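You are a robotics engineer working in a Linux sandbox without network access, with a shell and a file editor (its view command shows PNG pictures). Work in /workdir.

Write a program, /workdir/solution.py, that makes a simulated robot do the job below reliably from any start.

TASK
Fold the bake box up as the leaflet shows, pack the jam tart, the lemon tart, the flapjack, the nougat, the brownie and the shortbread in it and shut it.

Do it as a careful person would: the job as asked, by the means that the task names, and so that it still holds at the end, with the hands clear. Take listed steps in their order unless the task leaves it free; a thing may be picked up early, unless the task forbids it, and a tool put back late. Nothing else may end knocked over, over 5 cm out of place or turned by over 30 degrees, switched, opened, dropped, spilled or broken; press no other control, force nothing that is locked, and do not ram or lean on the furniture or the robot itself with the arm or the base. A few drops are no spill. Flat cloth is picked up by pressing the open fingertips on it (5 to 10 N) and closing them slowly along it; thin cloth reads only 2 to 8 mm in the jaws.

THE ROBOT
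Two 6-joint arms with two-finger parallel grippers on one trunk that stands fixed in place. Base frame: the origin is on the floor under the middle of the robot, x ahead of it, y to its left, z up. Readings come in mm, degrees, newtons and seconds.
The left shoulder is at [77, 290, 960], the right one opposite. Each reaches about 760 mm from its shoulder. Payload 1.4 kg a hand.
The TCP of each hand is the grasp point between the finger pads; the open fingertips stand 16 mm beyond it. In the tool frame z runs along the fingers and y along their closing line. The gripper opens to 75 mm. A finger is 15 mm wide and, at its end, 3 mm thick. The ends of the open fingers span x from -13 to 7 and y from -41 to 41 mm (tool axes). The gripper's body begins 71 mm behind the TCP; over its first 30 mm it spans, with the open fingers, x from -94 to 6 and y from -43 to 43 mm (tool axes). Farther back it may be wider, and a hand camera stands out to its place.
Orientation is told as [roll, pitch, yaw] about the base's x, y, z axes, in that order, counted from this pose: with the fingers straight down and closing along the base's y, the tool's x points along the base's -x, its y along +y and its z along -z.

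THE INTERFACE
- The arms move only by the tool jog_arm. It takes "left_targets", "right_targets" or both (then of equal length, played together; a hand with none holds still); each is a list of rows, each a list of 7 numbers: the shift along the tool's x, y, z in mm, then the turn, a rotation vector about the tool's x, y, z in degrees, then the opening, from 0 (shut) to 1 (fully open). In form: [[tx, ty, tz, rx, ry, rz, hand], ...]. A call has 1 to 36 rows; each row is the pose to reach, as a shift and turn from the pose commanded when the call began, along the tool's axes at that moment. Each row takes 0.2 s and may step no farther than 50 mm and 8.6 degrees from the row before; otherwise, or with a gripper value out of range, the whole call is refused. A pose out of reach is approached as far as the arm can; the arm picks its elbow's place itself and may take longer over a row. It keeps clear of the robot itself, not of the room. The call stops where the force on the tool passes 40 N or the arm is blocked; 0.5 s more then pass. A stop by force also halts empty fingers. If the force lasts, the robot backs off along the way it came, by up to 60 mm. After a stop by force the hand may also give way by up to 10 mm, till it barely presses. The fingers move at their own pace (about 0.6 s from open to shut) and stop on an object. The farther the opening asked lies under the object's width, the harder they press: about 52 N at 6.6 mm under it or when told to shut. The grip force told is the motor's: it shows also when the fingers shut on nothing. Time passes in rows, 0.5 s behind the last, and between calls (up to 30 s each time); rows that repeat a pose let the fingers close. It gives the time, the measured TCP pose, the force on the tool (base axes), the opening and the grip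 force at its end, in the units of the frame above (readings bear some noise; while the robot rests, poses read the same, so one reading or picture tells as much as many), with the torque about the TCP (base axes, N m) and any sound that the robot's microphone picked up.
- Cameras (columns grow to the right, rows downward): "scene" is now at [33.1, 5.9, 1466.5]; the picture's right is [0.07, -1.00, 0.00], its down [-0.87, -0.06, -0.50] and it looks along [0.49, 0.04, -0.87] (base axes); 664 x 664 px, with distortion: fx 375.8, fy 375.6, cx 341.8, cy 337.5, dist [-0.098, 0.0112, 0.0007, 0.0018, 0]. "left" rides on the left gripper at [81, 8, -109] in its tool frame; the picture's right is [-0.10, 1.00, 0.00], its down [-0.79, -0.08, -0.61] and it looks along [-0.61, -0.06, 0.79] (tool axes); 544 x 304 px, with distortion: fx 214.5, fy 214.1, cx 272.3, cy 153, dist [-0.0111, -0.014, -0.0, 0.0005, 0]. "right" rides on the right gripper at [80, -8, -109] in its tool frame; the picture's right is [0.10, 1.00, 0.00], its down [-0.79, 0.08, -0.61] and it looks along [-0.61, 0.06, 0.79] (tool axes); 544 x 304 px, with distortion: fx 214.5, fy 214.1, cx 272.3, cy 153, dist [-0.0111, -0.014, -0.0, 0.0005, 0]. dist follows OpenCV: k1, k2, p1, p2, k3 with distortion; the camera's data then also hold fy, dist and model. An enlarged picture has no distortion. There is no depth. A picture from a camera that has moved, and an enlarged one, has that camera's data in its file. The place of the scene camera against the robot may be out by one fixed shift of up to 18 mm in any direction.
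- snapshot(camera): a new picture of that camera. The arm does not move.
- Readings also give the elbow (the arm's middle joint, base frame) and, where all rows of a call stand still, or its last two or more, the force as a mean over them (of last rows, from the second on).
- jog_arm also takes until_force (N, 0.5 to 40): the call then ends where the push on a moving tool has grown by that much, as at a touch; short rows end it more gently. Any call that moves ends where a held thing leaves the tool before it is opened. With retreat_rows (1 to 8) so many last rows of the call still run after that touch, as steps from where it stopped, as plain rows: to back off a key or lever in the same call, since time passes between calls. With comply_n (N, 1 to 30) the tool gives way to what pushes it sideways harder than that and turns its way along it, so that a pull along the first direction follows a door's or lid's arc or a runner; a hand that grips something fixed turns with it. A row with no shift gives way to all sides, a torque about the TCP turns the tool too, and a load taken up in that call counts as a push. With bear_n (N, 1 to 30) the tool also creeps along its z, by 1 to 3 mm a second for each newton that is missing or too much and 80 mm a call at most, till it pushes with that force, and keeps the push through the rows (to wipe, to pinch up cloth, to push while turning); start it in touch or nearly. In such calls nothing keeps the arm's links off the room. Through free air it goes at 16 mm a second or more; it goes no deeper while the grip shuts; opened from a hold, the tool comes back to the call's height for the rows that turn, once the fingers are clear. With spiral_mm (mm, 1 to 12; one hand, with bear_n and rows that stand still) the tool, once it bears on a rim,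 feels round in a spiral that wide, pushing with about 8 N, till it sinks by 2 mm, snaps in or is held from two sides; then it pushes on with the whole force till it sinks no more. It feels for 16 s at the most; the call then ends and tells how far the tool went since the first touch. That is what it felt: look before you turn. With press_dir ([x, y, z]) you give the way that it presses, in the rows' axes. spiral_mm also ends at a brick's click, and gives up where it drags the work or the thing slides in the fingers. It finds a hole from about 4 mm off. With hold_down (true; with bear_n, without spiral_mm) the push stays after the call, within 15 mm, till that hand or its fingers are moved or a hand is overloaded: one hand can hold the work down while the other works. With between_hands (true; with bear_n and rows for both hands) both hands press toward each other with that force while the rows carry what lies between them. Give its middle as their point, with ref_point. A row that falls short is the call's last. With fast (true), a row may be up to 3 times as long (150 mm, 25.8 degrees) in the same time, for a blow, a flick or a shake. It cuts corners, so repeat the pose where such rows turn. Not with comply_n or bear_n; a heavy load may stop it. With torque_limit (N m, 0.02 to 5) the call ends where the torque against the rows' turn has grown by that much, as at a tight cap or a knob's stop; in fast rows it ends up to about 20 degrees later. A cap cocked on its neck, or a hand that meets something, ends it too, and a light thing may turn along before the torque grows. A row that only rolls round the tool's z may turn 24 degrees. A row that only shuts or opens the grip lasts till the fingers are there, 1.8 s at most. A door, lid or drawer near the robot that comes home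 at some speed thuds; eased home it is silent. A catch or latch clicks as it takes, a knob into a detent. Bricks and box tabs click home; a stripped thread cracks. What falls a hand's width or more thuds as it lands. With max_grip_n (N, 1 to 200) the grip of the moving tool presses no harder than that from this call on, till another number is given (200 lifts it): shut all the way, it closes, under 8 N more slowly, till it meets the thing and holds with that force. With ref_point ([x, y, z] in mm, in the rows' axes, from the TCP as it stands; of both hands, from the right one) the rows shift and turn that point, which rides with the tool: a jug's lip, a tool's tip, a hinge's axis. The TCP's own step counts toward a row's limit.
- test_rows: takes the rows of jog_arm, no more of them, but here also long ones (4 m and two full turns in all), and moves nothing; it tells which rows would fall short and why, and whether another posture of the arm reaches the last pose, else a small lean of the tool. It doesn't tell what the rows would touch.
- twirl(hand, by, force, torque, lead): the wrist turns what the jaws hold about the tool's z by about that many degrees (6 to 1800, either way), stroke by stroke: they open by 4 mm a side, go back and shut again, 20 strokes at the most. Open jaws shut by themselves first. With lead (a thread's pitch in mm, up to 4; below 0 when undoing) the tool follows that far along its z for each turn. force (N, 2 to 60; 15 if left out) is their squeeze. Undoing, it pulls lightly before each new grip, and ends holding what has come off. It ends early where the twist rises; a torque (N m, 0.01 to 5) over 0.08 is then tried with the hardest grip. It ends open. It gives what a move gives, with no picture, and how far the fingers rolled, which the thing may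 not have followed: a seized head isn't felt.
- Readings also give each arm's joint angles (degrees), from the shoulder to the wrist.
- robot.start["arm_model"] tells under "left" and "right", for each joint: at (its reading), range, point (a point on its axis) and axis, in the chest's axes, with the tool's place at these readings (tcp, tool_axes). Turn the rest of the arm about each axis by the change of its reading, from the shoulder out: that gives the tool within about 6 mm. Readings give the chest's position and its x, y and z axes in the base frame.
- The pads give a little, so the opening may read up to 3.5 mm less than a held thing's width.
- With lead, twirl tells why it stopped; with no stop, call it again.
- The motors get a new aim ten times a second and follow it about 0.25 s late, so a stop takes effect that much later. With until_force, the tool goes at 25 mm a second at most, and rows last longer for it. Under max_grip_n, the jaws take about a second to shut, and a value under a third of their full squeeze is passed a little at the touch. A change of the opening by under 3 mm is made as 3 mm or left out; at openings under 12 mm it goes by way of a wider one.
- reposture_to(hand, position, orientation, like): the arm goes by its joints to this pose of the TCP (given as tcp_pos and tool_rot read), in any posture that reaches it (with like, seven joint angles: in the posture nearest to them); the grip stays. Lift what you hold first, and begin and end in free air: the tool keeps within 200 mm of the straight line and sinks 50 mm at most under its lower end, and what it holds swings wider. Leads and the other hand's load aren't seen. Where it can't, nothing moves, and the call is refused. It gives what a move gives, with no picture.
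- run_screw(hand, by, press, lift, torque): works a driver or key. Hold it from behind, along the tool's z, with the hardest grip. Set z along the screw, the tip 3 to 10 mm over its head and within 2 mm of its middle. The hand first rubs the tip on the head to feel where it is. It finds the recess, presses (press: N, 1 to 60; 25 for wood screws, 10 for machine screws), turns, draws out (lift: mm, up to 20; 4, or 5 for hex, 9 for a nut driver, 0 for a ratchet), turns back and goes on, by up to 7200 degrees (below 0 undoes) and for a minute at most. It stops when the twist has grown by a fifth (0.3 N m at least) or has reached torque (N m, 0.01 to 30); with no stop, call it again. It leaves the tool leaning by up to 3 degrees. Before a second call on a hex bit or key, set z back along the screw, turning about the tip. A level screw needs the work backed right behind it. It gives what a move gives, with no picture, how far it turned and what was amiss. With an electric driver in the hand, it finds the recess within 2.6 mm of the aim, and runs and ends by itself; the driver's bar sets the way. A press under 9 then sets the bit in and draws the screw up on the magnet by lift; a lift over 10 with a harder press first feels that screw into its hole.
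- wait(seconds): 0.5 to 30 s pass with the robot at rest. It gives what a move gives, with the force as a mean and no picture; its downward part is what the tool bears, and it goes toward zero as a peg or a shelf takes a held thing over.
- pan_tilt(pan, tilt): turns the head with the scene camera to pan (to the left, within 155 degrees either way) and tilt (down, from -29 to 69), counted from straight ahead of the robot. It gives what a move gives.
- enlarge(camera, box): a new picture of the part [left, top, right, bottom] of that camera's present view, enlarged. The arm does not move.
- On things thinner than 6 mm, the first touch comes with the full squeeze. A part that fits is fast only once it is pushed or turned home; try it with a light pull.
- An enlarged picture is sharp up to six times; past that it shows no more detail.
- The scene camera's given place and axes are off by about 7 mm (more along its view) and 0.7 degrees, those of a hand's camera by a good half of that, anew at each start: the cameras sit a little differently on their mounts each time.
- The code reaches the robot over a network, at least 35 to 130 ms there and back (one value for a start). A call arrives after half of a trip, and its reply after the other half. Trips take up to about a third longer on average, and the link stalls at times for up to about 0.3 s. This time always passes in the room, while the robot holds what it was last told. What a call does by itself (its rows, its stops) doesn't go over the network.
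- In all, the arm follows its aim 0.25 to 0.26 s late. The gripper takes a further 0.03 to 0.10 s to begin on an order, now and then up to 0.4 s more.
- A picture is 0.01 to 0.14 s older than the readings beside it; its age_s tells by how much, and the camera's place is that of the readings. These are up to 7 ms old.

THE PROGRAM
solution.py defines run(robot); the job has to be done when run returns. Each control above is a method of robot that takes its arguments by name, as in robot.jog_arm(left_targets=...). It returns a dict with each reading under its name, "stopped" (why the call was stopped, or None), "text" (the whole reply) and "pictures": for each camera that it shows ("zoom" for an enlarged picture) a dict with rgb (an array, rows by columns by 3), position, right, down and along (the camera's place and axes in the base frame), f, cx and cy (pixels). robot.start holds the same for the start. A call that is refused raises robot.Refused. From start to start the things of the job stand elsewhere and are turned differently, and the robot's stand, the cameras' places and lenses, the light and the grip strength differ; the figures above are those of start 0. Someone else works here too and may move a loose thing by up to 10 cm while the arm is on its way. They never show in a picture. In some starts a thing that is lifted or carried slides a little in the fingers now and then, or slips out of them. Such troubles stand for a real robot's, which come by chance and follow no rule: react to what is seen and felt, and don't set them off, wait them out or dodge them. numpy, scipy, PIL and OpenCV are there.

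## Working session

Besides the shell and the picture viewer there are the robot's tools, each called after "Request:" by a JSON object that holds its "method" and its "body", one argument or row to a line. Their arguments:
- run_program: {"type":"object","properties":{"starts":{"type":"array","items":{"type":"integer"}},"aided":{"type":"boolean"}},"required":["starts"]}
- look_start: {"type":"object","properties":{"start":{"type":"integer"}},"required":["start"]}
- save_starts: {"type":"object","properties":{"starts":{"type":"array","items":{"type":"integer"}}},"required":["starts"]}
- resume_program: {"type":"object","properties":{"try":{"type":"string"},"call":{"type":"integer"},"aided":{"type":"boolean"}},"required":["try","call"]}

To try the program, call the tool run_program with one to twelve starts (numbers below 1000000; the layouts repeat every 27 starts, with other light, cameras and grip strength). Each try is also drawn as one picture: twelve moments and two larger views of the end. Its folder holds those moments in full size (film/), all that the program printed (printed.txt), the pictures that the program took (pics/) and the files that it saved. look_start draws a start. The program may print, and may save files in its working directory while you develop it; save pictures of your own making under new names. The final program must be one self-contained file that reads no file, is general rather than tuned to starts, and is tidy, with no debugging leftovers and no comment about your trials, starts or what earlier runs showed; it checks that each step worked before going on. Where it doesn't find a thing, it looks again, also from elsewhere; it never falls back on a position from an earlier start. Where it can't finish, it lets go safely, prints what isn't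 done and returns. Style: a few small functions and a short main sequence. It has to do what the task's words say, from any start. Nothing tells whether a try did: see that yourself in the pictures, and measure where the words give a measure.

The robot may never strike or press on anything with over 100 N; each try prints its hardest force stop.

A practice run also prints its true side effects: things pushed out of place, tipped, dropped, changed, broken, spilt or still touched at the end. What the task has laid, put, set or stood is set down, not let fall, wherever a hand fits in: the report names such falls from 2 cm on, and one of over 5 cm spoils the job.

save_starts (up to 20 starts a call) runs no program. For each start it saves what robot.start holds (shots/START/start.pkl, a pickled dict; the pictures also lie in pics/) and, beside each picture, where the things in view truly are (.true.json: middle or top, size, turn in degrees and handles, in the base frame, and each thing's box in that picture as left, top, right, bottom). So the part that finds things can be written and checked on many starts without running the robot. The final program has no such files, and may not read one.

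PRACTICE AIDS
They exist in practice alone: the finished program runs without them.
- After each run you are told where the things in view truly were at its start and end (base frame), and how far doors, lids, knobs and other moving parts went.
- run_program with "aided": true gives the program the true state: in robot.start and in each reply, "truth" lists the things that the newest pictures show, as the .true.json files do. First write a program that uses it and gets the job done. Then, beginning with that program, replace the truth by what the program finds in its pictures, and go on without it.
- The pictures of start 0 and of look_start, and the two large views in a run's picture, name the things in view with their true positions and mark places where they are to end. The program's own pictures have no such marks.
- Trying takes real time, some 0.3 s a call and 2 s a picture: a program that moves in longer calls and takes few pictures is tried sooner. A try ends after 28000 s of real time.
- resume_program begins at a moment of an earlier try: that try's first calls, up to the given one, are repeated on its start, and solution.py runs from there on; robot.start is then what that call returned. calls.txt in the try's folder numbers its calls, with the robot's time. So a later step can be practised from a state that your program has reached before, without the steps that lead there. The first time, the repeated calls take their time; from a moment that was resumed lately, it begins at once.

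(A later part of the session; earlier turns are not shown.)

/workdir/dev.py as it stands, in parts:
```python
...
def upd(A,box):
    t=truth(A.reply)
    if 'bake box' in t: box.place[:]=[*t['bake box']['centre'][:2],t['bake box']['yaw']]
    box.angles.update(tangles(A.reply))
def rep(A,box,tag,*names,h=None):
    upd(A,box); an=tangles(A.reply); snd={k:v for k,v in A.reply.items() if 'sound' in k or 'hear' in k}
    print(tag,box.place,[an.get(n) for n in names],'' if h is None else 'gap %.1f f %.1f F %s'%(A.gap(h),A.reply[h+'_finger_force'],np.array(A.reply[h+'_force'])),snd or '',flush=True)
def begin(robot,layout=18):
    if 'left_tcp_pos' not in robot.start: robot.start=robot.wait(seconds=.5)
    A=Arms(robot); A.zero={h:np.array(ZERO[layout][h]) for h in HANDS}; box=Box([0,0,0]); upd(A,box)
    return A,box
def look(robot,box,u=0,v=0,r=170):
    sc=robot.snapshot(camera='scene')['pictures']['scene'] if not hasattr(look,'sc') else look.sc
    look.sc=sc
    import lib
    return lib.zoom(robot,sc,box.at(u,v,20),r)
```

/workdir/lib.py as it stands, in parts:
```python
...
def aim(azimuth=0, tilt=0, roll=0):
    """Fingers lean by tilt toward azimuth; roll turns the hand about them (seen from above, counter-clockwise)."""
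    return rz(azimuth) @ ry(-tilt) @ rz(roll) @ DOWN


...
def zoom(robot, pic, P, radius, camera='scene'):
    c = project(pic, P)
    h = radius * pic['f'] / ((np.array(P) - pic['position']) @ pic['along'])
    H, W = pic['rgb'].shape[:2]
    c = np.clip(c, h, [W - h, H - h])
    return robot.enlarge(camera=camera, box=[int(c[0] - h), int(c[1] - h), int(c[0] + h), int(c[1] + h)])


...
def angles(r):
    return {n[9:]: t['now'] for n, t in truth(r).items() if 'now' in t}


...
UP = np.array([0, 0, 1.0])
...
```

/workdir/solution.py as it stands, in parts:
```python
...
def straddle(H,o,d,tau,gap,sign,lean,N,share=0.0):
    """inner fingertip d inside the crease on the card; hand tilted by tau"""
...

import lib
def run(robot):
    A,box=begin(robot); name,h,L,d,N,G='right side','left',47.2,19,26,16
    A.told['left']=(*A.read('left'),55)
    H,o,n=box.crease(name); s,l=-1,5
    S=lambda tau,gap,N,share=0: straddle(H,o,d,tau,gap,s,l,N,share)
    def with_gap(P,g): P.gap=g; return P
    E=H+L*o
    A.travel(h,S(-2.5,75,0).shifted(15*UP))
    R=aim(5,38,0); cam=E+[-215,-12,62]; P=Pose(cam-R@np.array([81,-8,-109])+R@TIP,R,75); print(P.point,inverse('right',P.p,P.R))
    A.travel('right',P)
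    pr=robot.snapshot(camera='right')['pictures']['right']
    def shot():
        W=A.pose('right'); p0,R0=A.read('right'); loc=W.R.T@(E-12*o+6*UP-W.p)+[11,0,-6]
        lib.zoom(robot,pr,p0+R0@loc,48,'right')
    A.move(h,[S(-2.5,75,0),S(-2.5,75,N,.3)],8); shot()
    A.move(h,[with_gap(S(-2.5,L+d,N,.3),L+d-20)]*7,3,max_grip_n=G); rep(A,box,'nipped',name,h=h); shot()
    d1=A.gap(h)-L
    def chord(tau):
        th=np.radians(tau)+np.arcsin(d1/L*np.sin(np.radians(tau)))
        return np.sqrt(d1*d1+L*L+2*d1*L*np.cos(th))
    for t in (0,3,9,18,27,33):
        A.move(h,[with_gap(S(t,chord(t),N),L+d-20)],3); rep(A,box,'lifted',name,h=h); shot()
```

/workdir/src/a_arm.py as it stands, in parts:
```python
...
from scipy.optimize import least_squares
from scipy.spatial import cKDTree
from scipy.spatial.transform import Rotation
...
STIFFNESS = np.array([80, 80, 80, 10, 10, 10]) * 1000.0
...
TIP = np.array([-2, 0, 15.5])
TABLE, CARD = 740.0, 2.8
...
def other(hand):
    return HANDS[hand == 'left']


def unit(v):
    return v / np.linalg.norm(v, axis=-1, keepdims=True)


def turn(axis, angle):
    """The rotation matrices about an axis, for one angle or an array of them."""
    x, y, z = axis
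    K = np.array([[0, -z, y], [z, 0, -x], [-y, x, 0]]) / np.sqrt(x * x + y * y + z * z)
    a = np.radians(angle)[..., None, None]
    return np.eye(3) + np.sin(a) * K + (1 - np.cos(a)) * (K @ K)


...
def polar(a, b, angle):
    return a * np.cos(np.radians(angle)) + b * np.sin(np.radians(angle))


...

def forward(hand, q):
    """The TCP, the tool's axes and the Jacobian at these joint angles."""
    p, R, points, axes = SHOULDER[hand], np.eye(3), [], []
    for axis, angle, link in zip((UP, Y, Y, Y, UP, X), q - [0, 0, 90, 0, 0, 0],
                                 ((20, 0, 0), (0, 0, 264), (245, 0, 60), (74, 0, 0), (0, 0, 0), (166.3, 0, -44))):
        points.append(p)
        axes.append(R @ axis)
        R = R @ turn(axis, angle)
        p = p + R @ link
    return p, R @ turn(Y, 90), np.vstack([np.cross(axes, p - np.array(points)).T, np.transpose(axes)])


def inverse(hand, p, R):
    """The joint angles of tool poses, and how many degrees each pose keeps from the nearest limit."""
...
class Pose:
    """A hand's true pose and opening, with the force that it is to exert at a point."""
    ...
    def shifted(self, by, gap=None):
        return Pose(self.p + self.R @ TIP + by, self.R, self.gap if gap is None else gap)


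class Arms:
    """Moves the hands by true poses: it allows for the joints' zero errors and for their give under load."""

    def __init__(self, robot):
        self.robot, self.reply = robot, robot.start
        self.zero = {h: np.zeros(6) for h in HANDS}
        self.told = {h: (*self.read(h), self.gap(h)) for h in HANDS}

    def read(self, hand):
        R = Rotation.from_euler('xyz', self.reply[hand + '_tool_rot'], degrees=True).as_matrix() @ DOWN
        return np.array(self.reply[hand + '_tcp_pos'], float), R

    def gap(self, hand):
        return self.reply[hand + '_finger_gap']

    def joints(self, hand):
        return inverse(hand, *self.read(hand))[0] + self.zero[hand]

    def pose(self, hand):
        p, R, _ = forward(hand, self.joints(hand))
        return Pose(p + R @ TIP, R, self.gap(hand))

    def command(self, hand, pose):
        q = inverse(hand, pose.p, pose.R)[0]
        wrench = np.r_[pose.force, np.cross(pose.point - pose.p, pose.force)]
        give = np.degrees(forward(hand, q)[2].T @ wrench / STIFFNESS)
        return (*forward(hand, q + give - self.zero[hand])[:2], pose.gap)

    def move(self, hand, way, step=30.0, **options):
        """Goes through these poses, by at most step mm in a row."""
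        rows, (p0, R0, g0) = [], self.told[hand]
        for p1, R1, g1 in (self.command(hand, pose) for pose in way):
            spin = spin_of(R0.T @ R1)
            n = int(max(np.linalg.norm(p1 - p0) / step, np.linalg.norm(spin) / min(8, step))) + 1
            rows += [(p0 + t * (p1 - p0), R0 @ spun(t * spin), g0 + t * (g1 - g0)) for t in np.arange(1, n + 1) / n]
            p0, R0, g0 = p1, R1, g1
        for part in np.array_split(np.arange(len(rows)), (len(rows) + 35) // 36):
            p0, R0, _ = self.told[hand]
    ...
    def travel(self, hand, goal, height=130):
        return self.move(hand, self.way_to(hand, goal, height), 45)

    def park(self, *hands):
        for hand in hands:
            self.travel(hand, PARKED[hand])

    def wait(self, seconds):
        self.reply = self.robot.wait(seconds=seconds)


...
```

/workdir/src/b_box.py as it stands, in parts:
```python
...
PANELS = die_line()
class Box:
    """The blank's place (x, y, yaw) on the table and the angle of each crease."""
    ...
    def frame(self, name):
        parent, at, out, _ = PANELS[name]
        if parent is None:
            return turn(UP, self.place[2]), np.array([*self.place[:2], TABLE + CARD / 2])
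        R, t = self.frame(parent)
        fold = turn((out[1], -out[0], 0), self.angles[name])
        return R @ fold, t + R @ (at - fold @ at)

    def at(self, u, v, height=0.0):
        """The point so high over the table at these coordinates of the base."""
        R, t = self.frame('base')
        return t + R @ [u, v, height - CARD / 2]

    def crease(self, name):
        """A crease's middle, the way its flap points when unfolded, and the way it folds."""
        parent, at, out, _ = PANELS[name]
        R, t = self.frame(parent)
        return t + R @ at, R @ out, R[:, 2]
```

Request:
{"method": "resume_program", "body": {
  "try": "020_start18",
  "call": 9,
  "aided": true
}}

```text
start 18: the program ran to its end; ended at 54 s after 19 calls; force stops 0; side effects: none; picture: runs/021_start18/film.png
truly, at the start (base frame, mm): bake box middle [405.0, 189.0, 741.0], turned -89.0 degrees; jam tart middle [385.0, -54.0, 752.0], turned -176.0 degrees; bake box inside top [407.0, 189.0, 743.0], turned -89.0 degrees; lemon tart middle [309.0, -53.0, 752.0], turned 172.0 degrees; flapjack middle [384.0, -129.0, 753.0], turned -177.0 degrees; nougat middle [308.0, -128.0, 754.0], turned 176.0 degrees; brownie middle [383.0, -204.0, 754.0], turned -173.0 degrees; shortbread middle [307.0, -203.0, 752.0], turned 174.0 degrees; baking tray middle [346.0, -129.0, 744.0], turned 179.0 degrees; bake box right front ear middle [304.0, 72.0, 741.0], turned to -0.0 degrees (shut 90.0, open 0.0); bake box front wall middle [305.0, 187.0, 741.0], turned to -0.0 degrees (shut 90.0, open 0.0); bake box right side middle [407.0, 73.0, 741.0], turned to 0.0 degrees (shut 90.0, open 0.0); bake box wall top middle [278.0, 186.0, 741.0], turned to -0.0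 degrees (shut 90.0, open 0.0); bake box inner wall middle [251.0, 186.0, 741.0], turned to 0.0 degrees (shut 90.0, open 0.0); bake box right back ear middle [507.0, 75.0, 741.0], turned to 0.0 degrees (shut 90.0, open 0.0); bake box left front ear middle [300.0, 302.0, 741.0], turned to -0.0 degrees (shut 90.0, open 0.0)
truly, at the end (base frame, mm): bake box middle [407.0, 177.0, 742.0], turned -87.0 degrees; jam tart middle [385.0, -54.0, 752.0], turned -176.0 degrees; bake box inside top [408.0, 177.0, 743.0], turned -87.0 degrees; lemon tart middle [309.0, -53.0, 752.0], turned 172.0 degrees; flapjack middle [384.0, -129.0, 753.0], turned -177.0 degrees; nougat middle [308.0, -128.0, 754.0], turned 176.0 degrees; brownie middle [383.0, -204.0, 754.0], turned -173.0 degrees; shortbread middle [307.0, -203.0, 752.0], turned 174.0 degrees; bake box right side middle [412.0, 62.0, 742.0], turned to 0.0 degrees (shut 90.0, open 0.0); bake box front wall middle [306.0, 172.0, 742.0], turned to 0.0 degrees (shut 90.0, open 0.0); bake box right front ear middle [310.0, 57.0, 742.0], turned to 0.0 degrees (shut 90.0, open 0.0); bake box wall top middle [280.0, 171.0, 742.0], turned to -0.0 degrees (shut 90.0, open 0.0); bake box inner wall middle [253.0, 170.0, 742.0], turned to -0.0 degrees (shut 90.0, open 0.0); bake box back wall middle [507.0, 182.0, 742.0], turned to -0.0 degrees (shut 90.0, open 0.0); bake box right back ear middle [512.0, 67.0, 742.0], turned to 0.1 degrees (shut 90.0, open 0.0); bake box left side middle [401.0, 291.0, 749.0], turned to 19.3 degrees (shut 90.0, open 0.0)
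truly, parts that move: bake box right front ear turns from 90 (shut) to 0 (open) degrees: -0 at the start, -0 to -0 on the way, 0 at the end; bake box front wall turns from 90 (shut) to 0 (open) degrees: -0 at the start, -0 to 0.1 on the way, 0 at the end; bake box right side turns from 90 (shut) to 0 (open) degrees: 0 at the start, 0 to 0 on the way, 0 at the end; bake box wall top turns from 90 (shut) to 0 (open) degrees: -0 at the start, -0 to -0 on the way, -0 at the end; bake box inner wall turns from 90 (shut) to 0 (open) degrees: 0 at the start, 0 to 0 on the way, -0 at the end; bake box right back ear turns from 90 (shut) to 0 (open) degrees: 0 at the start, 0 to 0.1 on the way, 0.1 at the end; bake box left front ear turns from 90 (shut) to 0 (open) degrees: -0 at the start, -0 to -0 on the way, 0 at the end; bake box left side turns from 90 (shut) to 0 (open) degrees: 0 at the start, 0 to 42.1 on the way, 19.3 at the end
[340.1  46.8 756.4] (array([ 59.3,  38.1, 109.6,   7.8, -30. ,  47.7]), np.float64(57.98583547406531))
nipped [407. 177. -87.] [0.0] gap 48.1 f 0.0 F [ 0.6  0.9 -0.2] 
lifted [407. 177. -87.] [0.0] gap 45.1 f 0.1 F [ 4.8 -3.2 -2.1] 
lifted [407. 177. -87.] [0.0] gap 45.1 f 0.1 F [ 1.6 -1.4  0. ] 
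lifted [407. 177. -87.] [0.0] gap 45.1 f 0.0 F [ 4.2 -1.9 -1.6] 
lifted [407. 177. -87.] [0.0] gap 45.1 f 0.0 F [ 1.3 -0.4  0.1] 
lifted [407. 177. -87.] [0.0] gap 45.1 f 0.1 F [ 0.8 -0.9 -1.1] 
lifted [407. 177. -87.] [0.0] gap 45.1 f 0.1 F [ 2.5 -1.7  0.1]
```

```bash
cd /workdir; ./mont.py -1 'pics/*zoom.png' -w 480 -c 4
```

```text
/workdir/runs/021_start18 8
```

View /workdir/my/v.jpg

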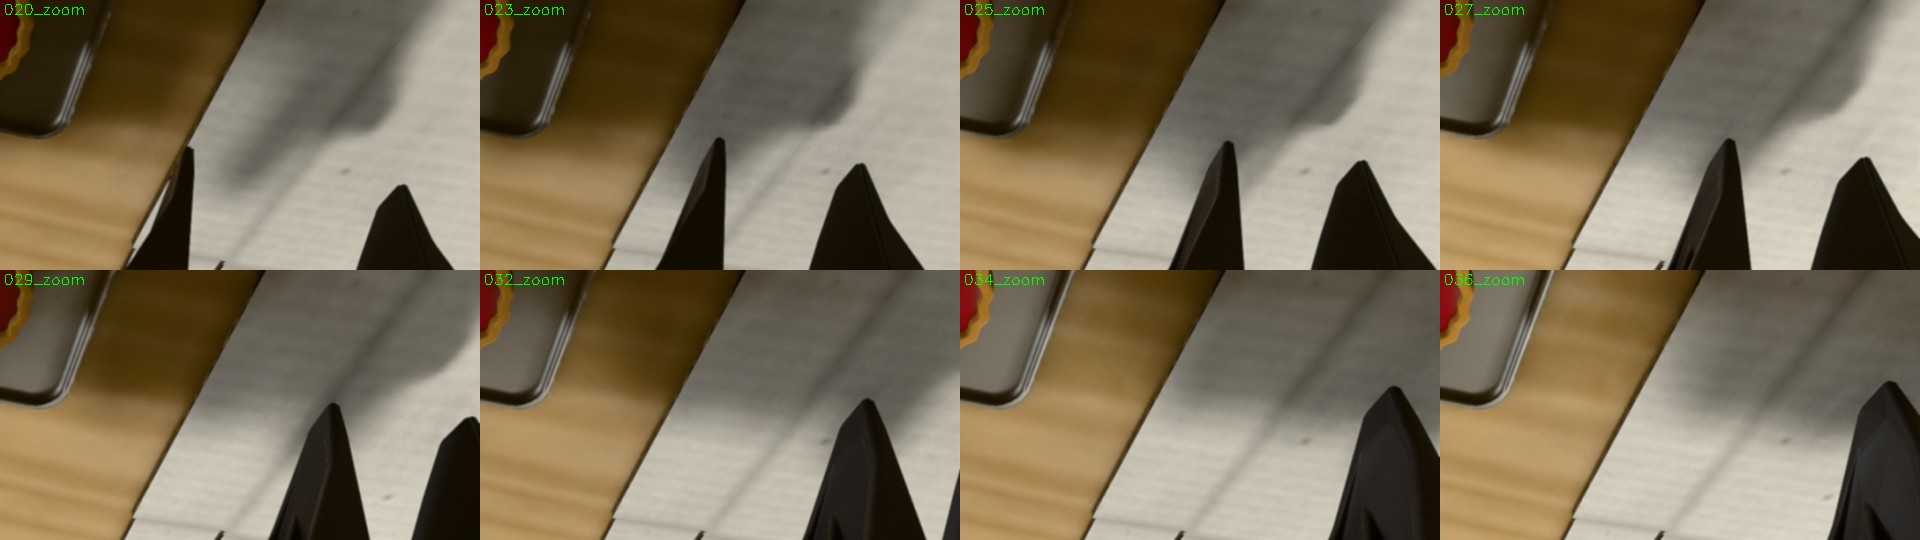

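```bash
cd /workdir; python - <<'E'
s=open('solution.py').read()
a=s.index("    R=aim(5,38,0)"); b=s.index("    A.move(h,[S(-2.5,75,0),S(-2.5,75,N,.3)],8); shot()")
s=s[:a]+'''    pr=robot.snapshot(camera='left')['pictures']['left']; p0,R0=A.read('left')
    def shot():
        lib.zoom(robot,pr,p0+R0@np.array([4,s*A.gap(h)/2,15]),28,'left')
'''+s[b:]
open('solution.py','w').write(s)
E
```

```text
(no output)
```

Request:
{"method": "resume_program", "body": {
  "try": "020_start18",
  "call": 9,
  "aided": true
}}

```text
start 18: the program ran to its end; ended at 53 s after 18 calls; force stops 0; side effects: bake box is still touched; picture: runs/022_start18/film.png
truly, at the start (base frame, mm): bake box middle [405.0, 189.0, 741.0], turned -89.0 degrees; jam tart middle [385.0, -54.0, 752.0], turned -176.0 degrees; bake box inside top [407.0, 189.0, 743.0], turned -89.0 degrees; lemon tart middle [309.0, -53.0, 752.0], turned 172.0 degrees; flapjack middle [384.0, -129.0, 753.0], turned -177.0 degrees; nougat middle [308.0, -128.0, 754.0], turned 176.0 degrees; brownie middle [383.0, -204.0, 754.0], turned -173.0 degrees; shortbread middle [307.0, -203.0, 752.0], turned 174.0 degrees; baking tray middle [346.0, -129.0, 744.0], turned 179.0 degrees; bake box right front ear middle [304.0, 72.0, 741.0], turned to -0.0 degrees (shut 90.0, open 0.0); bake box front wall middle [305.0, 187.0, 741.0], turned to -0.0 degrees (shut 90.0, open 0.0); bake box right side middle [407.0, 73.0, 741.0], turned to 0.0 degrees (shut 90.0, open 0.0); bake box wall top middle [278.0, 186.0, 741.0], turned to -0.0 degrees (shut 90.0, open 0.0); bake box inner wall middle [251.0, 186.0, 741.0], turned to 0.0 degrees (shut 90.0, open 0.0); bake box right back ear middle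 [507.0, 75.0, 741.0], turned to 0.0 degrees (shut 90.0, open 0.0); bake box left front ear middle [300.0, 302.0, 741.0], turned to -0.0 degrees (shut 90.0, open 0.0)
truly, at the end (base frame, mm): bake box middle [406.0, 177.0, 741.0], turned -87.0 degrees; jam tart middle [385.0, -54.0, 752.0], turned -176.0 degrees; bake box inside top [408.0, 177.0, 743.0], turned -87.0 degrees; lemon tart middle [309.0, -53.0, 752.0], turned 172.0 degrees; flapjack middle [384.0, -129.0, 753.0], turned -177.0 degrees; nougat middle [308.0, -128.0, 754.0], turned 176.0 degrees; brownie middle [383.0, -204.0, 754.0], turned -173.0 degrees; shortbread middle [307.0, -203.0, 752.0], turned 174.0 degrees; bake box right side middle [412.0, 63.0, 748.0], turned to 15.5 degrees (shut 90.0, open 0.0); bake box right back ear middle [511.0, 68.0, 748.0], turned to 0.1 degrees (shut 90.0, open 0.0); bake box right front ear middle [310.0, 58.0, 748.0], turned to 0.0 degrees (shut 90.0, open 0.0); bake box back wall middle [507.0, 182.0, 742.0], turned to 0.1 degrees (shut 90.0, open 0.0); bake box front wall middle [306.0, 172.0, 742.0], turned to 0.0 degrees (shut 90.0, open 0.0); bake box wall top middle [279.0, 171.0, 742.0], turned to -0.0 degrees (shut 90.0, open 0.0); bake box inner wall middle [253.0, 170.0, 742.0], turned to -0.0 degrees (shut 90.0, open 0.0); bake box right lid wing middle [609.0, 82.0, 742.0], turned to 0.0 degrees (shut 90.0, open 0.0)
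truly, parts that move: bake box right front ear turns from 90 (shut) to 0 (open) degrees: -0 at the start, -0 to -0 on the way, 0 at the end; bake box front wall turns from 90 (shut) to 0 (open) degrees: -0 at the start, -0 to -0 on the way, 0 at the end; bake box right side turns from 90 (shut) to 0 (open) degrees: 0 at the start, 0 to 39.9 on the way, 15.5 at the end; bake box wall top turns from 90 (shut) to 0 (open) degrees: -0 at the start, -0 to -0 on the way, -0 at the end; bake box inner wall turns from 90 (shut) to 0 (open) degrees: 0 at the start, 0 to 0 on the way, -0 at the end; bake box right back ear turns from 90 (shut) to 0 (open) degrees: 0 at the start, 0 to 0.1 on the way, 0.1 at the end; bake box left front ear turns from 90 (shut) to 0 (open) degrees: -0 at the start, -0 to -0 on the way, 0 at the end; bake box left side turns from 90 (shut) to 0 (open) degrees: 19.3 at the start, 19.3 to 19.3 on the way, 19.3 at the end
nipped [406. 175. -87.] [0.0] gap 70.6 f 14.5 F [ 1.8 -1.6 22.5] 
lifted [406. 175. -87.] [2.3] gap 70.6 f 13.8 F [ 3.8 -2.6 23.1] 
lifted [406. 175. -87.] [6.7] gap 70.4 f 12.7 F [ 2.7 -1.8 23.1] 
lifted [406. 175. -87.] [14.9] gap 69.7 f 9.8 F [ 4.1 -1.8 22.2] 
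lifted [406. 175. -87.] [28.7] gap 67.2 f 9.9 F [ 1.3 -0.7 22.3] 
lifted [406. 175. -87.] [39.9] gap 58.7 f 8.1 F [ 2.8 -2.1 20.2] 
lifted [406. 177. -87.] [15.5] gap 47.8 f 0.0 F [ 0.4 -3.  18.5]
```

```bash
cd /workdir; ./mont.py -1 'pics/*zoom.png' -w 480 -c 4
```

```text
/workdir/runs/022_start18 8
```

View /workdir/my/v.jpg

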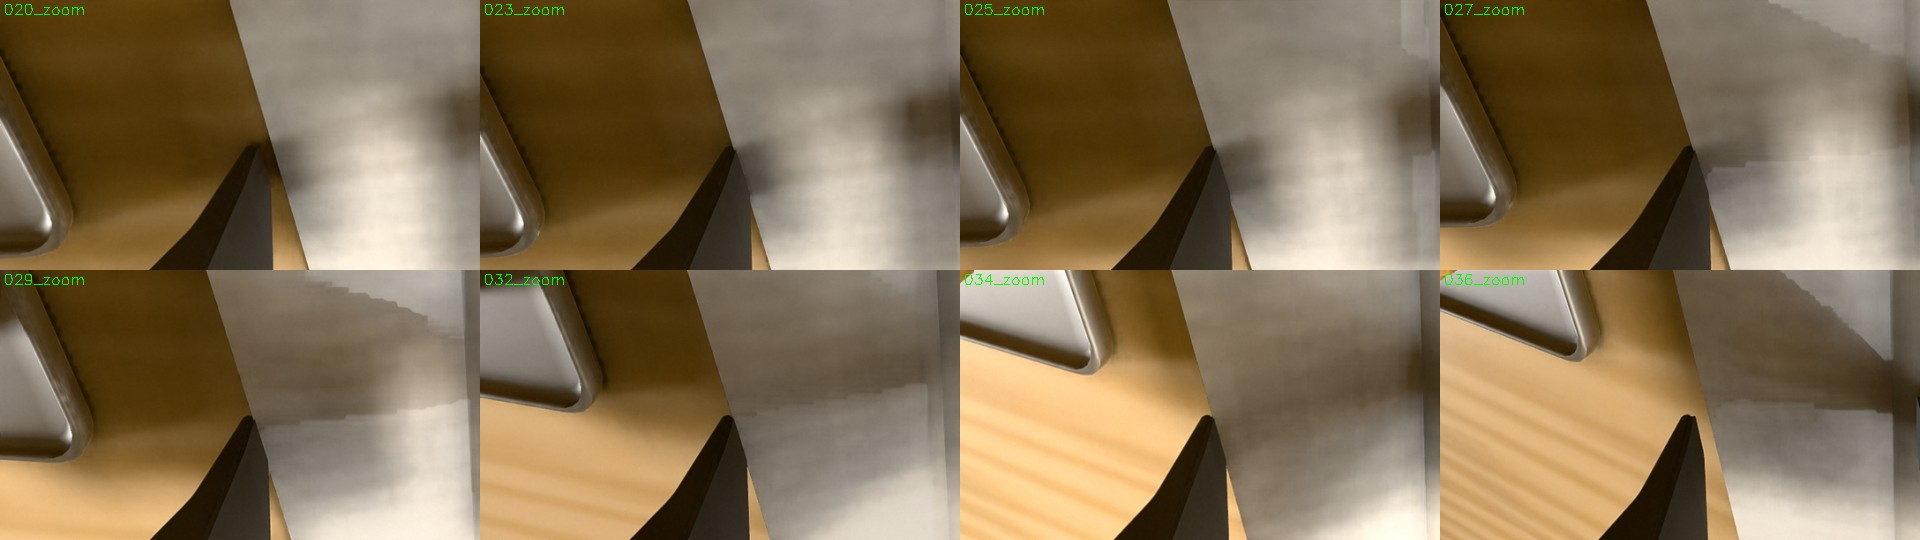

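```bash
cd /workdir; python - <<'E'
s=open('solution.py').read()
s=s[:s.index('import lib')]+'''
def with_gap(P,g): P.gap=g; return P
def fold(A,box,name,h,L,tau1,peak,N=28,G=12):
    H,o,n=box.crease(name); d=70-L
    best=max(((min(inverse(h,P.p,P.R)[1] for P in (straddle(H,o,d,t,g,s,l,0) for t,g in ((-3,75),(tau1,17))))-2*abs(l),s,l) for s in (1,-1) for l in range(-20,21,5)))
    _,s,l=best; print(name,h,best)
    rest=0
    for k in range(4):
        upd(A,box); H,o,n=box.crease(name); rest=box.angles[name]
        m=L*np.sin(np.radians(rest)); reach=L*np.cos(np.radians(rest)); d=min(69-reach,32)
        S=lambda tau,gap,N,share=0,ask=None: with_gap(straddle(H,o,d,tau,gap,s,l,N,share),gap if ask is None else ask)
        if k==0: A.travel(h,S(-2.5,75,0).shifted(15*UP))
        A.move(h,[S(-2.5,75,0),S(-2.5,75,N,.3)],10)
        A.move(h,[S(-2.5,reach+d,N,.3,reach+d-15)]*5,8,max_grip_n=G); rep(A,box,' nipped',name,h=h)
        d1=A.gap(h)-reach
        chord=lambda t: d1*np.cos(np.radians(t))+np.sqrt(max(L*L-(d1*np.sin(np.radians(t))+m)**2,400))
        top=24 if m<6 else tau1
        way=[S(t,chord(t),N,sh,chord(t)-15) for t,sh in zip((-2.5,-2.5,-2,-1,0,1,2.5,4),(.2,.1,0,0,0,0,0,0))] if m<6 else []
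        way+=[S(t,chord(t),N,0,chord(t)-15) for t in np.arange(6,top+.1,3 if m<6 else 4)]
        A.move(h,way+way[-1:]*3,8); rep(A,box,' lifted d1 %.1f chord %.1f'%(d1,chord(top)),name,h=h)
        if m>=6 and A.gap(h)<chord(top)-8 and A.reply[h+'_finger_force']>1:
            g1=(d1*np.sin(np.radians(180-peak))+3)/np.cos(np.radians(peak-90-tau1))
            A.move(h,[S(tau1,g,N) for g in np.linspace(A.gap(h),g1,6)]+[S(tau1,g1,N)]*2,8); rep(A,box,' over',name,h=h)
            A.wait(8)
            A.move(h,[S(tau1,55,8),S(20,55,0).shifted(5*UP),S(10,55,0).shifted(50*UP)],10); rep(A,box,' rest',name,h=h)
            return
        g=A.gap(h)
        A.move(h,[S(top/2,min(75,g+10),N/2),S(0,75,N/4),S(-2.5,75,0).shifted(3*UP)],12); rep(A,box,' between',name)
def run(robot):
    A,box=begin(robot)
    fold(A,box,'left side','left',47.2,46,138)
    fold(A,box,'right side','left',47.2,46,138)
'''
open('solution.py','w').write(s)
E
```

```text
(no output)
```

Request:
{"method": "resume_program", "body": {
  "try": "017_start18",
  "call": 2,
  "aided": true
}}

```text
start 18: the program ran to its end; ended at 94 s after 28 calls; force stops 0; side effects: none; picture: runs/023_start18/film.png
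truly, at the start (base frame, mm): bake box middle [405.0, 189.0, 741.0], turned -89.0 degrees; jam tart middle [385.0, -54.0, 752.0], turned -176.0 degrees; bake box inside top [407.0, 189.0, 743.0], turned -89.0 degrees; lemon tart middle [309.0, -53.0, 752.0], turned 172.0 degrees; flapjack middle [384.0, -129.0, 753.0], turned -177.0 degrees; nougat middle [308.0, -128.0, 754.0], turned 176.0 degrees; brownie middle [383.0, -204.0, 754.0], turned -173.0 degrees; shortbread middle [307.0, -203.0, 752.0], turned 174.0 degrees; baking tray middle [346.0, -129.0, 744.0], turned 179.0 degrees; bake box right front ear middle [304.0, 72.0, 741.0], turned to -0.0 degrees (shut 90.0, open 0.0); bake box front wall middle [305.0, 187.0, 741.0], turned to -0.0 degrees (shut 90.0, open 0.0); bake box right side middle [407.0, 73.0, 741.0], turned to 0.0 degrees (shut 90.0, open 0.0); bake box wall top middle [278.0, 186.0, 741.0], turned to -0.0 degrees (shut 90.0, open 0.0); bake box inner wall middle [251.0, 186.0, 741.0], turned to 0.0 degrees (shut 90.0, open 0.0); bake box right back ear middle [507.0, 75.0, 741.0], turned to 0.0 degrees (shut 90.0, open 0.0); bake box left front ear middle [300.0, 302.0, 741.0], turned to -0.0 degrees (shut 90.0, open 0.0)
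truly, at the end (base frame, mm): bake box middle [408.0, 183.0, 742.0], turned -89.0 degrees; jam tart middle [385.0, -54.0, 752.0], turned -176.0 degrees; bake box inside top [410.0, 183.0, 743.0], turned -89.0 degrees; lemon tart middle [309.0, -53.0, 752.0], turned 172.0 degrees; flapjack middle [384.0, -129.0, 753.0], turned -177.0 degrees; nougat middle [308.0, -128.0, 754.0], turned 176.0 degrees; brownie middle [383.0, -204.0, 754.0], turned -173.0 degrees; shortbread middle [307.0, -203.0, 752.0], turned 174.0 degrees; bake box right side middle [411.0, 84.0, 764.0], turned to 72.6 degrees (shut 90.0, open 0.0); bake box right back ear middle [510.0, 87.0, 764.0], turned to -0.6 degrees (shut 90.0, open 0.0); bake box right front ear middle [308.0, 81.0, 764.0], turned to -0.6 degrees (shut 90.0, open 0.0); bake box back wall middle [508.0, 185.0, 742.0], turned to 0.0 degrees (shut 90.0, open 0.0); bake box front wall middle [308.0, 180.0, 742.0], turned to 0.0 degrees (shut 90.0, open 0.0); bake box wall top middle [281.0, 180.0, 742.0], turned to -0.0 degrees (shut 90.0, open 0.0); bake box inner wall middle [255.0, 179.0, 742.0], turned to -0.0 degrees (shut 90.0, open 0.0); bake box right lid wing middle [609.0, 83.0, 742.0], turned to 0.0 degrees (shut 90.0, open 0.0)
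truly, parts that move: bake box right front ear turns from 90 (shut) to 0 (open) degrees: -0 at the start, -0.6 to 0.1 on the way, -0.6 at the end; bake box front wall turns from 90 (shut) to 0 (open) degrees: -0 at the start, -0 to 0.2 on the way, 0 at the end; bake box right side turns from 90 (shut) to 0 (open) degrees: 0 at the start, 0 to 134 on the way, 72.6 at the end; bake box wall top turns from 90 (shut) to 0 (open) degrees: -0 at the start, -0 to -0 on the way, -0 at the end; bake box inner wall turns from 90 (shut) to 0 (open) degrees: 0 at the start, 0 to 0 on the way, -0 at the end; bake box right back ear turns from 90 (shut) to 0 (open) degrees: 0 at the start, -0.6 to 0 on the way, -0.6 at the end; bake box left front ear turns from 90 (shut) to 0 (open) degrees: -0 at the start, -0 to -0 on the way, 0 at the end; bake box left side turns from 90 (shut) to 0 (open) degrees: 0 at the start, 0 to 67.5 on the way, 35.7 at the end
left side left (np.float64(25.137309681194154), 1, 0)
 nipped [405. 191. -89.] [-0.0] gap 66.2 f 11.9 F [-0.3 -0.5 23.9] 
 lifted d1 19.0 chord 63.9 [405. 191. -89.] [36.7] gap 62.1 f 9.5 F [-1.1  2.4 25. ] 
 between [405. 191. -89.] [14.3]  
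 nipped [405. 193. -89.] [14.3] gap 69.7 f 10.2 F [ 1.4  1.1 24.4] 
 lifted d1 24.0 chord 54.0 [405. 183. -89.] [65.9] gap 41.6 f 8.3 F [-1.6  3.1 23.3] 
 over [405. 183. -89.] [67.5] gap 41.6 f 9.3 F [ 0.3  5.1 26.2] 
 rest [405. 174. -88.] [36.0] gap 55.2 f 0.1 F [ 0.  -1.  -1.2] 
right side left (np.float64(37.17798292609394), -1, 0)
 nipped [405. 173. -88.] [0.0] gap 72.2 f 12.6 F [ 1.4  0.  24. ] 
 lifted d1 25.0 chord 68.9 [405. 173. -88.] [38.8] gap 67.6 f 7.8 F [ 1.3 -0.4 24.1] 
 between [405. 173. -88.] [15.8]  
 nipped [405. 172. -88.] [15.8] gap 69.0 f 9.9 F [-1.  -0.7 24.1] 
 lifted d1 23.6 chord 53.0 [405. 172. -88.] [86.3] gap 46.2 f 7.7 F [ 1.7 -4.1 19.7] 
 between [407. 180. -89.] [40.9]  
 nipped [407. 179. -89.] [51.8] gap 53.1 f 1.4 F [-2.5  0.3 25.5] 
 lifted d1 17.4 chord 32.1 [407. 179. -89.] [134.0] gap 16.8 f 0.1 F [ 1.9 -3.8 22.6] 
 between [408. 183. -89.] [72.5]  
 nipped [408. 182. -89.] [72.4] gap 48.8 f 0.4 F [-2.5  0.  23.9] 
 lifted d1 34.6 chord 44.0 [408. 181. -89.] [126.9] gap 28.3 f 0.0 F [ 1.   0.5 23.4] 
 between [408. 183. -89.] [72.6]
```

```bash
cd /workdir; python - <<'E'
s=open('src/a_arm.py').read()
s=s.replace('''def forward(hand, q):
    """The TCP, the tool's axes and the Jacobian at these joint angles."""
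    p, R, points, axes''','''def chain(hand, q):
    """The joints' places and axes, the TCP and the tool's axes at these joint angles."""
    p, R, points, axes''')
s=s.replace('''    return p, R @ turn(Y, 90), np.vstack([np.cross(axes, p - np.array(points)).T, np.transpose(axes)])
''','''    return np.array(points), np.array(axes), p, R @ turn(Y, 90)


def forward(hand, q):
    return chain(hand, q)[2:]
''')
s=s.replace('''        wrench = np.r_[pose.force, np.cross(pose.point - pose.p, pose.force)]
        give = np.degrees(forward(hand, q)[2].T @ wrench / STIFFNESS)
        return (*forward(hand, q + give - self.zero[hand])[:2], pose.gap)''','''        points, axes = chain(hand, q)[:2]
        give = np.degrees(np.cross(axes, pose.point - points) @ pose.force / STIFFNESS)
        return (*forward(hand, q + give - self.zero[hand]), pose.gap)''')
s=s.replace("p, R, _ = forward","p, R = forward")
s=s.replace('''        return Pose(self.p + self.R @ TIP + by, self.R, self.gap if gap is None else gap)
''','''        return Pose(self.p + self.R @ TIP + by, self.R, self.gap if gap is None else gap)

    def finger(self, sign):
        return self.p + self.R @ (TIP + sign * self.gap / 2 * Y)

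    def hull(self):
        """Points all over the hand and its camera."""
        return (HAND + self.gap / 2 * np.outer(FINGER_SIDE, Y)) @ self.R.T + self.p


def hand_shape():
    """Points on the shut hand in the tool's axes, and the way each goes as it opens."""
    points = []
    for z, x0, thick in ((15.5, -8, 3.5), (5, -15, 5), (-5, -22, 7), (-17, -31, 10), (-30, -42, 14), (-42, -52, 19), (-55, -68, 25)):
        points += [(x, s * y, z, s) for x in np.linspace(x0, 5, 2 - x0 // 20) for s in (-1, 1) for y in (0, thick)]
    points += [(x, y, z, 0) for x in np.linspace(-94, 6, 5) for y in np.linspace(-55, 55, 5) for z in (-72, -100)]
    points += [(-44 + 32 * np.cos(a), 32 * np.sin(a), z, 0) for a in np.arange(6) * np.pi / 3 for z in (-130, -160, -190)]
    points += [(88 + x, y, -118 + z, 0) for x in (-17, 17) for y in (-22, 22) for z in (-17, 17)]
    points += [(x, 0, -149 + 0.3 * x, 0) for x in (10, 40)]
    return np.array(points)[:, :3], np.array(points)[:, 3]


HAND, FINGER_SIDE = hand_shape()


def arm_balls(hand, poses):
    """Balls (x, y, z, radius) that cover the arm and its hand in these poses."""
    balls = []
    for pose in poses:
        joints = chain(hand, inverse(hand, pose.p, pose.R)[0])[0]
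        line = np.vstack([np.linspace(joints[1], joints[2], 5), np.linspace(joints[2], joints[3], 6), joints[4]])
        balls += [np.c_[line, np.full(len(line), 50)], np.c_[pose.hull(), np.full(len(HAND), 3)]]
    return np.vstack(balls)


def clearance(a, b):
    return (cdist(a[:, :3], b[:, :3]) - a[:, 3:] - b[:, 3]).min()


def reach(hand, poses):
    return inverse(hand, np.array([x.p for x in poses]), np.array([x.R for x in poses]))[1].min()
''')
s=s.replace("from scipy.spatial import cKDTree","from scipy.spatial.distance import cdist")
open('src/a_arm.py','w').write(s)
s=open('src/b_box.py').read().rstrip()+'''

    def balls(self):
        """Small balls along all edges that stand up from the table."""
        points = []
        for name, (_, _, _, outline) in PANELS.items():
            R, t = self.frame(name)
            corners = outline @ R[:, :2].T + t
            for a, b in zip(corners, np.roll(corners, 1, 0)):
                points += list(np.linspace(a, b, 2 + int(np.linalg.norm(a - b) / 12)))
        points = np.array([p for p in points if p[2] > TABLE + 10] + [[0, 0, 0]])
        return np.c_[points, np.full(len(points), 2)]

'''
open('src/b_box.py','w').write(s)
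E
cat > src/e_fold.py <<'E'

class Jaws:
    """Poses of a hand that closes along the level direction out; tilt raises the outer finger."""

    def __init__(self, out, sign, lean):
        self.out, self.sign, self.across = out, sign, np.cross(out, UP)
        self.level = turn(out, lean) @ np.column_stack([-sign * self.across, sign * out, -UP])

    def __call__(self, point, tilt, gap, force=(0, 0, 0), finger=-1, squeeze=0.0, share=0.0):
        """The inner (-1) or outer (1) fingertip at the point; share moves the force toward the other one."""
        pose = Pose(point, turn(self.across, tilt) @ self.level, gap - squeeze, force, TIP + finger * self.sign * gap / 2 * Y)
        pose.point = pose.point - finger * share * gap * self.out
        return pose


def best_jaws(hand, out, poses_of):
    options = [(Jaws(out, sign, lean), lean) for sign in (1, -1) for lean in range(-20, 21, 5)]
    return max(options, key=lambda o: min(reach(hand, poses_of(o[0])), 22) - 0.6 * abs(o[1]))[0]


def nip_stroke(arms, hand, jaws, crease, length, rest, top):
    """One fingertip pins the card down while the other nips the flap's edge and lifts it; tells if it held."""
    out, press = jaws.out, -28 * UP
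    span, height = polar(X, Y, rest)[:2] * length
    spot = crease - min(69 - span, 32) * out + CARD / 2 * UP
    width = span + (crease - spot) @ out
    arms.move(hand, [jaws(spot + 4 * UP, -2.5, 75), jaws(spot, -2.5, 75, press, share=0.3)], 10)
    arms.move(hand, [jaws(spot, -2.5, width, press, squeeze=13, share=0.3)] * 5, max_grip_n=12)
    if arms.gap(hand) < width - 11:
        return None
    depth = arms.gap(hand) - span
    crease += ((arms.pose(hand).finger(jaws.sign) - crease) @ out - span) * out

    def chord(tilt):
        run, rise = polar(X, Y, tilt)[:2] * depth
        return run + np.sqrt(max(length ** 2 - (rise + height) ** 2, 400))
    steps = [(-2.5, 0.2), (-2.5, 0.1), (-2, 0), (-1, 0), (0, 0), (1, 0), (2.5, 0)] if rest < 8 else [(-1, 0.1), (1, 0)]
    steps += [(tilt, 0) for tilt in np.r_[np.arange(4, top, 3.5), [top] * 7]]
    arms.move(hand, [jaws(spot, tilt, chord(tilt), press, squeeze=8, share=share) for tilt, share in steps])
    held = arms.gap(hand) > chord(top) - 6.5
    rep(arms, Box([0, 0, 0]), '  stroke depth %.1f chord %.1f held %d' % (depth, chord(top), held), *WATCH, h=hand)
    arms.move(hand, [jaws(spot, top / 2, min(75, chord(top) + 10), press / 2), jaws(spot, 0, 75, press / 4),
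                     jaws(spot + 4 * UP, -2.5, 75)], 12)
    return held


WATCH = []


def raise_flap(arms, hand, jaws, crease, length, rest):
    """Lifts a flap stroke by stroke until the outer finger can get behind it."""
    arms.travel(hand, jaws(crease - 22 * jaws.out + 18 * UP, -2.5, 75))
    for _ in range(5):
        if rest > 33:
            break
        held = nip_stroke(arms, hand, jaws, crease, length, rest, 24 if rest < 8 else 34)
        if held is None:
            break
        if held:
            rest = 15 if rest < 8 else 38


def overfold(arms, hand, jaws, crease, depth, tilt, peak):
    """Folds a raised flap far past upright and holds it there, as the card springs back by almost half."""
    spot, press = crease - depth * jaws.out + CARD / 2 * UP, -22 * UP
    gap = (depth * np.sin(np.radians(peak)) + CARD) / np.cos(np.radians(peak - 90 - tilt))
    way = [jaws(spot + 4 * UP, 0, 75), jaws(spot, 0, 75, press)]
    way += [jaws(spot, t, g, press) for t, g in zip(np.linspace(0, 12, 8), np.linspace(75, depth + 12, 8))]
    way += [jaws(spot, t, g, press, squeeze=3) for t, g in zip(np.linspace(12, tilt, 10), np.linspace(depth + 12, gap, 10))]
    arms.move(hand, way + way[-1:] * 2, 10, max_grip_n=14)
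    arms.wait(9)
    rep(arms, Box([0, 0, 0]), '  over gap %.1f' % gap, *WATCH, h=hand)
    arms.move(hand, [jaws(spot, tilt, gap + 15, press / 2), jaws(spot, tilt / 2, 65, press / 3), jaws(spot + 6 * UP, 5, 65),
                     jaws(spot + 55 * UP, 5, 65)], 14)


def pin(arms, hand, box, spots, worker_way):
    """Presses the card down with both fingertips at one of the spots, clear of the other arm's way."""
    busy, walls, options = arm_balls(other(hand), worker_way), box.balls(), []
    for rank, spot in enumerate(spots):
        for azimuth in range(0, 360, 20):
            for lean in (-40, -25, -10, 10, 25):
                pose = Jaws(polar(X, Y, azimuth), 1, lean)(spot, 0, 50, -16 * UP, finger=0)
                margin = reach(hand, [pose])
                if margin > 10:
                    balls = arm_balls(hand, [pose])
                    options.append((min(margin, 20) + min(clearance(balls, busy), 60) + 2 * min(clearance(balls, walls), 15)
                                    - 0.1 * abs(lean) - 2 * rank, margin, clearance(balls, busy), clearance(balls, walls), rank, lean, pose))
    best = max(options, key=lambda o: o[0])
    print('  pin', hand, np.round(best[1:-1]))
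    pose = best[-1]
    arms.travel(hand, pose.shifted(20 * UP))
    arms.move(hand, [pose.shifted(0 * UP), pose], 10)
    return pose


def unpin(arms, hand, pose):
    arms.move(hand, [pose.shifted(0 * UP), pose.shifted(30 * UP)], 12)
    arms.park(hand)


def ear_way(box, name, R, peak):
    """The shut fingers' way round an ear's crease, just touching the ear."""
    crease, out, inward = box.crease(name)
    along = np.cross(out, inward)
    crease = crease + along * (TABLE + 12 - crease[2]) / along[2]
    finger = (HAND - TIP) @ R.T
    finger = finger[finger[:, 2] < 40]
    way = []
    for angle in np.linspace(min(box.angles[name] - 20, 60), peak, 16):
        ray, push = polar(out, inward, angle), polar(out, inward, angle + 90)
        tip = crease + 38 * ray - (np.max(finger @ push) + CARD / 2) * push
        way.append(Pose([*tip[:2], TABLE + 13], R, 0, push * np.clip(angle / 100, 0, 1.3)))
    return way


def plan_ear(hand, box, name, peak):
    out = box.crease(name)[1]
    toward = np.degrees(np.arctan2(out[1], out[0]))
    options = []
    for roll in (-30, 0, 30):
        for azimuth, tilt in [(0, 0)] + [(a, t) for a in range(0, 360, 45) for t in (12, 24)]:
            way = ear_way(box, name, aim(azimuth, tilt, toward + roll - azimuth), peak)
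            late = way[-1]
            finger = late.hull()[late.hull()[:, 2] < TABLE + 50]
            overhang = np.max((finger - late.point) @ unit(late.force))
            options.append((min(reach(hand, way[::5]), 20) - 0.25 * tilt - 0.5 * overhang - 0.05 * abs(roll), reach(hand, way[::5]), roll, azimuth, tilt, overhang, way))
    best = max(options, key=lambda o: o[0])
    print('  ear', hand, np.round(best[1:-1]))
    return best[-1]


def fold_ear(arms, hand, way):
    arms.travel(hand, way[0])
    arms.move(hand, way + way[-1:] * 2, 10)
    arms.wait(8)
    rep(arms, Box([0, 0, 0]), '  over', *WATCH)
    arms.move(hand, [pose.shifted(0 * UP) for pose in way[:6:-1]] + [way[7].shifted(45 * UP)], 14)

E
cat > mk.sh <<'E'
#!/bin/bash
cd /workdir; cat src/[a-y]_*.py > core.py
E
./mk.sh; cat >> dev.py <<'E'
import core; core.rep=rep
E
sed -i "s/print(tag,box.place,\[/print(tag,box.place if not tag.startswith('  ') else '',[/" dev.py
cat > solution.py <<'E'
import sys; sys.path.insert(0,'/workdir')
from dev import *
def side(A,box,name,h):
    WATCH[:]=[name]; upd(A,box)
    H,o,n=box.crease(name)
    J=best_jaws(h,o,lambda j:[j(H-22*o,-3,75),j(H-30*o,40,25)])
    raise_flap(A,h,J,H,47.2,box.angles[name]); rep(A,box,'raised',name)
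    overfold(A,h,J,H,30,40,138); rep(A,box,'rest',name,name[:-4]+'front ear')
def ears(A,box,end,h,spots):
    names=['left %s ear'%end,'right %s ear'%end]; upd(A,box)
    ways=[plan_ear(h,box,n,148) for n in names]
    held=pin(A,other(h),box,spots,[p for w in ways for p in w[::5]])
    for n,w in zip(names,ways):
        WATCH[:]=[n,n.split()[0]+' side']; fold_ear(A,h,w); rep(A,box,'rest',*WATCH)
    A.park(h); unpin(A,other(h),held)
def run(robot):
    A,box=begin(robot)
    side(A,box,'left side','left'); side(A,box,'right side','left'); A.park('left')
    look(robot,box)
    ears(A,box,'back','left',[box.at(u,v,CARD) for v in (-110,-145) for u in (0,40)])
    ears(A,box,'front','left',[box.at(u,v,CARD) for v in (100,50,140) for u in (0,40)])
    rep(A,box,'end',*[n for n in PANELS if 'ear' in n or 'side' in n]); look(robot,box)
E
```

```text
(no output)
```

Request:
{"method": "resume_program", "body": {
  "try": "017_start18",
  "call": 2,
  "aided": true
}}

```text
start 18: the program ran to its end; ended at 229 s after 69 calls; force stops 0; side effects: none; picture: runs/024_start18/film.png
truly, at the start (base frame, mm): bake box middle [405.0, 189.0, 741.0], turned -89.0 degrees; jam tart middle [385.0, -54.0, 752.0], turned -176.0 degrees; bake box inside top [407.0, 189.0, 743.0], turned -89.0 degrees; lemon tart middle [309.0, -53.0, 752.0], turned 172.0 degrees; flapjack middle [384.0, -129.0, 753.0], turned -177.0 degrees; nougat middle [308.0, -128.0, 754.0], turned 176.0 degrees; brownie middle [383.0, -204.0, 754.0], turned -173.0 degrees; shortbread middle [307.0, -203.0, 752.0], turned 174.0 degrees; baking tray middle [346.0, -129.0, 744.0], turned 179.0 degrees; bake box right front ear middle [304.0, 72.0, 741.0], turned to -0.0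 degrees (shut 90.0, open 0.0); bake box front wall middle [305.0, 187.0, 741.0], turned to -0.0 degrees (shut 90.0, open 0.0); bake box right side middle [407.0, 73.0, 741.0], turned to 0.0 degrees (shut 90.0, open 0.0); bake box wall top middle [278.0, 186.0, 741.0], turned to -0.0 degrees (shut 90.0, open 0.0); bake box inner wall middle [251.0, 186.0, 741.0], turned to 0.0 degrees (shut 90.0, open 0.0); bake box right back ear middle [507.0, 75.0, 741.0], turned to 0.0 degrees (shut 90.0, open 0.0); bake box left front ear middle [300.0, 302.0, 741.0], turned to -0.0 degrees (shut 90.0, open 0.0)
truly, at the end (base frame, mm): bake box middle [382.0, 170.0, 742.0], turned -91.0 degrees; jam tart middle [385.0, -54.0, 752.0], turned -176.0 degrees; bake box inside top [383.0, 170.0, 743.0], turned -91.0 degrees; lemon tart middle [309.0, -53.0, 752.0], turned 172.0 degrees; flapjack middle [384.0, -129.0, 753.0], turned -177.0 degrees; nougat middle [308.0, -128.0, 754.0], turned 176.0 degrees; brownie middle [383.0, -204.0, 754.0], turned -173.0 degrees; shortbread middle [307.0, -203.0, 752.0], turned 174.0 degrees; bake box left front ear middle [280.0, 266.0, 765.0], turned to 0.1 degrees (shut 90.0, open 0.0); bake box wall top middle [254.0, 172.0, 742.0], turned to -0.0 degrees (shut 90.0, open 0.0); bake box inner wall middle [228.0, 172.0, 742.0], turned to -0.0 degrees (shut 90.0, open 0.0); bake box front wall middle [281.0, 171.0, 742.0], turned to 0.0 degrees (shut 90.0, open 0.0); bake box left side middle [383.0, 265.0, 765.0], turned to 82.9 degrees (shut 90.0, open 0.0); bake box right front ear middle [278.0, 63.0, 758.0], turned to 0.0 degrees (shut 90.0, open 0.0); bake box right side middle [381.0, 62.0, 758.0], turned to 44.6 degrees (shut 90.0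, open 0.0); bake box left back ear middle [482.0, 263.0, 765.0], turned to 1.5 degrees (shut 90.0, open 0.0)
truly, parts that move: bake box right front ear turns from 90 (shut) to 0 (open) degrees: -0 at the start, -0 to -0 on the way, 0 at the end; bake box front wall turns from 90 (shut) to 0 (open) degrees: -0 at the start, -0 to 0.2 on the way, 0 at the end; bake box right side turns from 90 (shut) to 0 (open) degrees: 0 at the start, 0 to 78.9 on the way, 44.6 at the end; bake box wall top turns from 90 (shut) to 0 (open) degrees: -0 at the start, -0 to -0 on the way, -0 at the end; bake box inner wall turns from 90 (shut) to 0 (open) degrees: 0 at the start, 0 to 0 on the way, -0 at the end; bake box right back ear turns from 90 (shut) to 0 (open) degrees: 0 at the start, 0 to 0 on the way, 0 at the end; bake box left front ear turns from 90 (shut) to 0 (open) degrees: -0 at the start, -11 to 0.1 on the way, 0.1 at the end; bake box left side turns from 90 (shut) to 0 (open) degrees: 0 at the start, 0 to 139.7 on the way, 82.9 at the end
  stroke depth 19.5 chord 64.3 held 1  [36.9] gap 62.1 f 8.7 F [-0.2  2.1 24.8] 
  stroke depth 24.1 chord 59.6 held 0  [64.3] gap 52.7 f 7.2 F [-0.4  0.8 23.1] 
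  stroke depth 15.1 chord 55.0 held 0  [82.2] gap 46.0 f 0.0 F [-0.5  1.3 23.4] 
  stroke depth 15.6 chord 55.2 held 0  [87.1] gap 48.5 f 0.1 F [-0.5  2.8 24.1] 
  stroke depth 15.4 chord 55.1 held 0  [98.0] gap 46.7 f 0.1 F [-0.1  2.3 25.6] 
raised [404. 206. -90.] [52.6]  
  over gap 23.1  [139.7] gap 20.9 f 4.2 F [-0.7  3.9 17.7] 
rest [404. 202. -89.] [82.9, 0.1]  
  stroke depth 25.3 chord 69.2 held 1  [38.0] gap 67.4 f 7.4 F [ 0.8 -1.1 24.3] 
  stroke depth 24.1 chord 59.6 held 0  [65.6] gap 52.2 f 6.9 F [ 0.5 -1.9 23.5] 
raised [404. 197. -89.] [33.3]  
  over gap 23.1  [78.8] gap 35.2 f 9.0 F [ 0.3 -4.  18.7] 
rest [405. 220. -89.] [45.0, 0.0]  
  ear left [27.  0.  0.  0.  8.]
  ear left [ 38.   0. 315.  12.   6.]
  pin right [ 62.  24.  23.   3. -40.]
  over  [1.5, 82.9]  
rest [382. 170. -91.] [1.5, 82.9]  
  over  [0.0, None]  
rest [382. 170. -91.] [0.0, None]  
  ear left [-18.  30. 135.  24.   8.]
  ear left [18. 30. 45. 12.  3.]
  pin right [ 24.  26.  28.   5. -40.]
  over  [0.1, 82.9]  
rest [382. 170. -91.] [0.1, 82.9]  
  over  [0.0, 44.6]  
rest [382. 170. -91.] [0.0, 44.6]  
stopped: stopped in row 3 (right hand): the arm was blocked (forearm on the other arm); the commanded pose is now the measured one
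end [382. 170. -91.] [82.9, 0.1, 1.5, 44.6, 0.0, None]
```

```bash
cd /workdir; ./mont.py -1 'pics/*zoom.png' -w 600 -c 3
```

```text
/workdir/runs/024_start18 2
```

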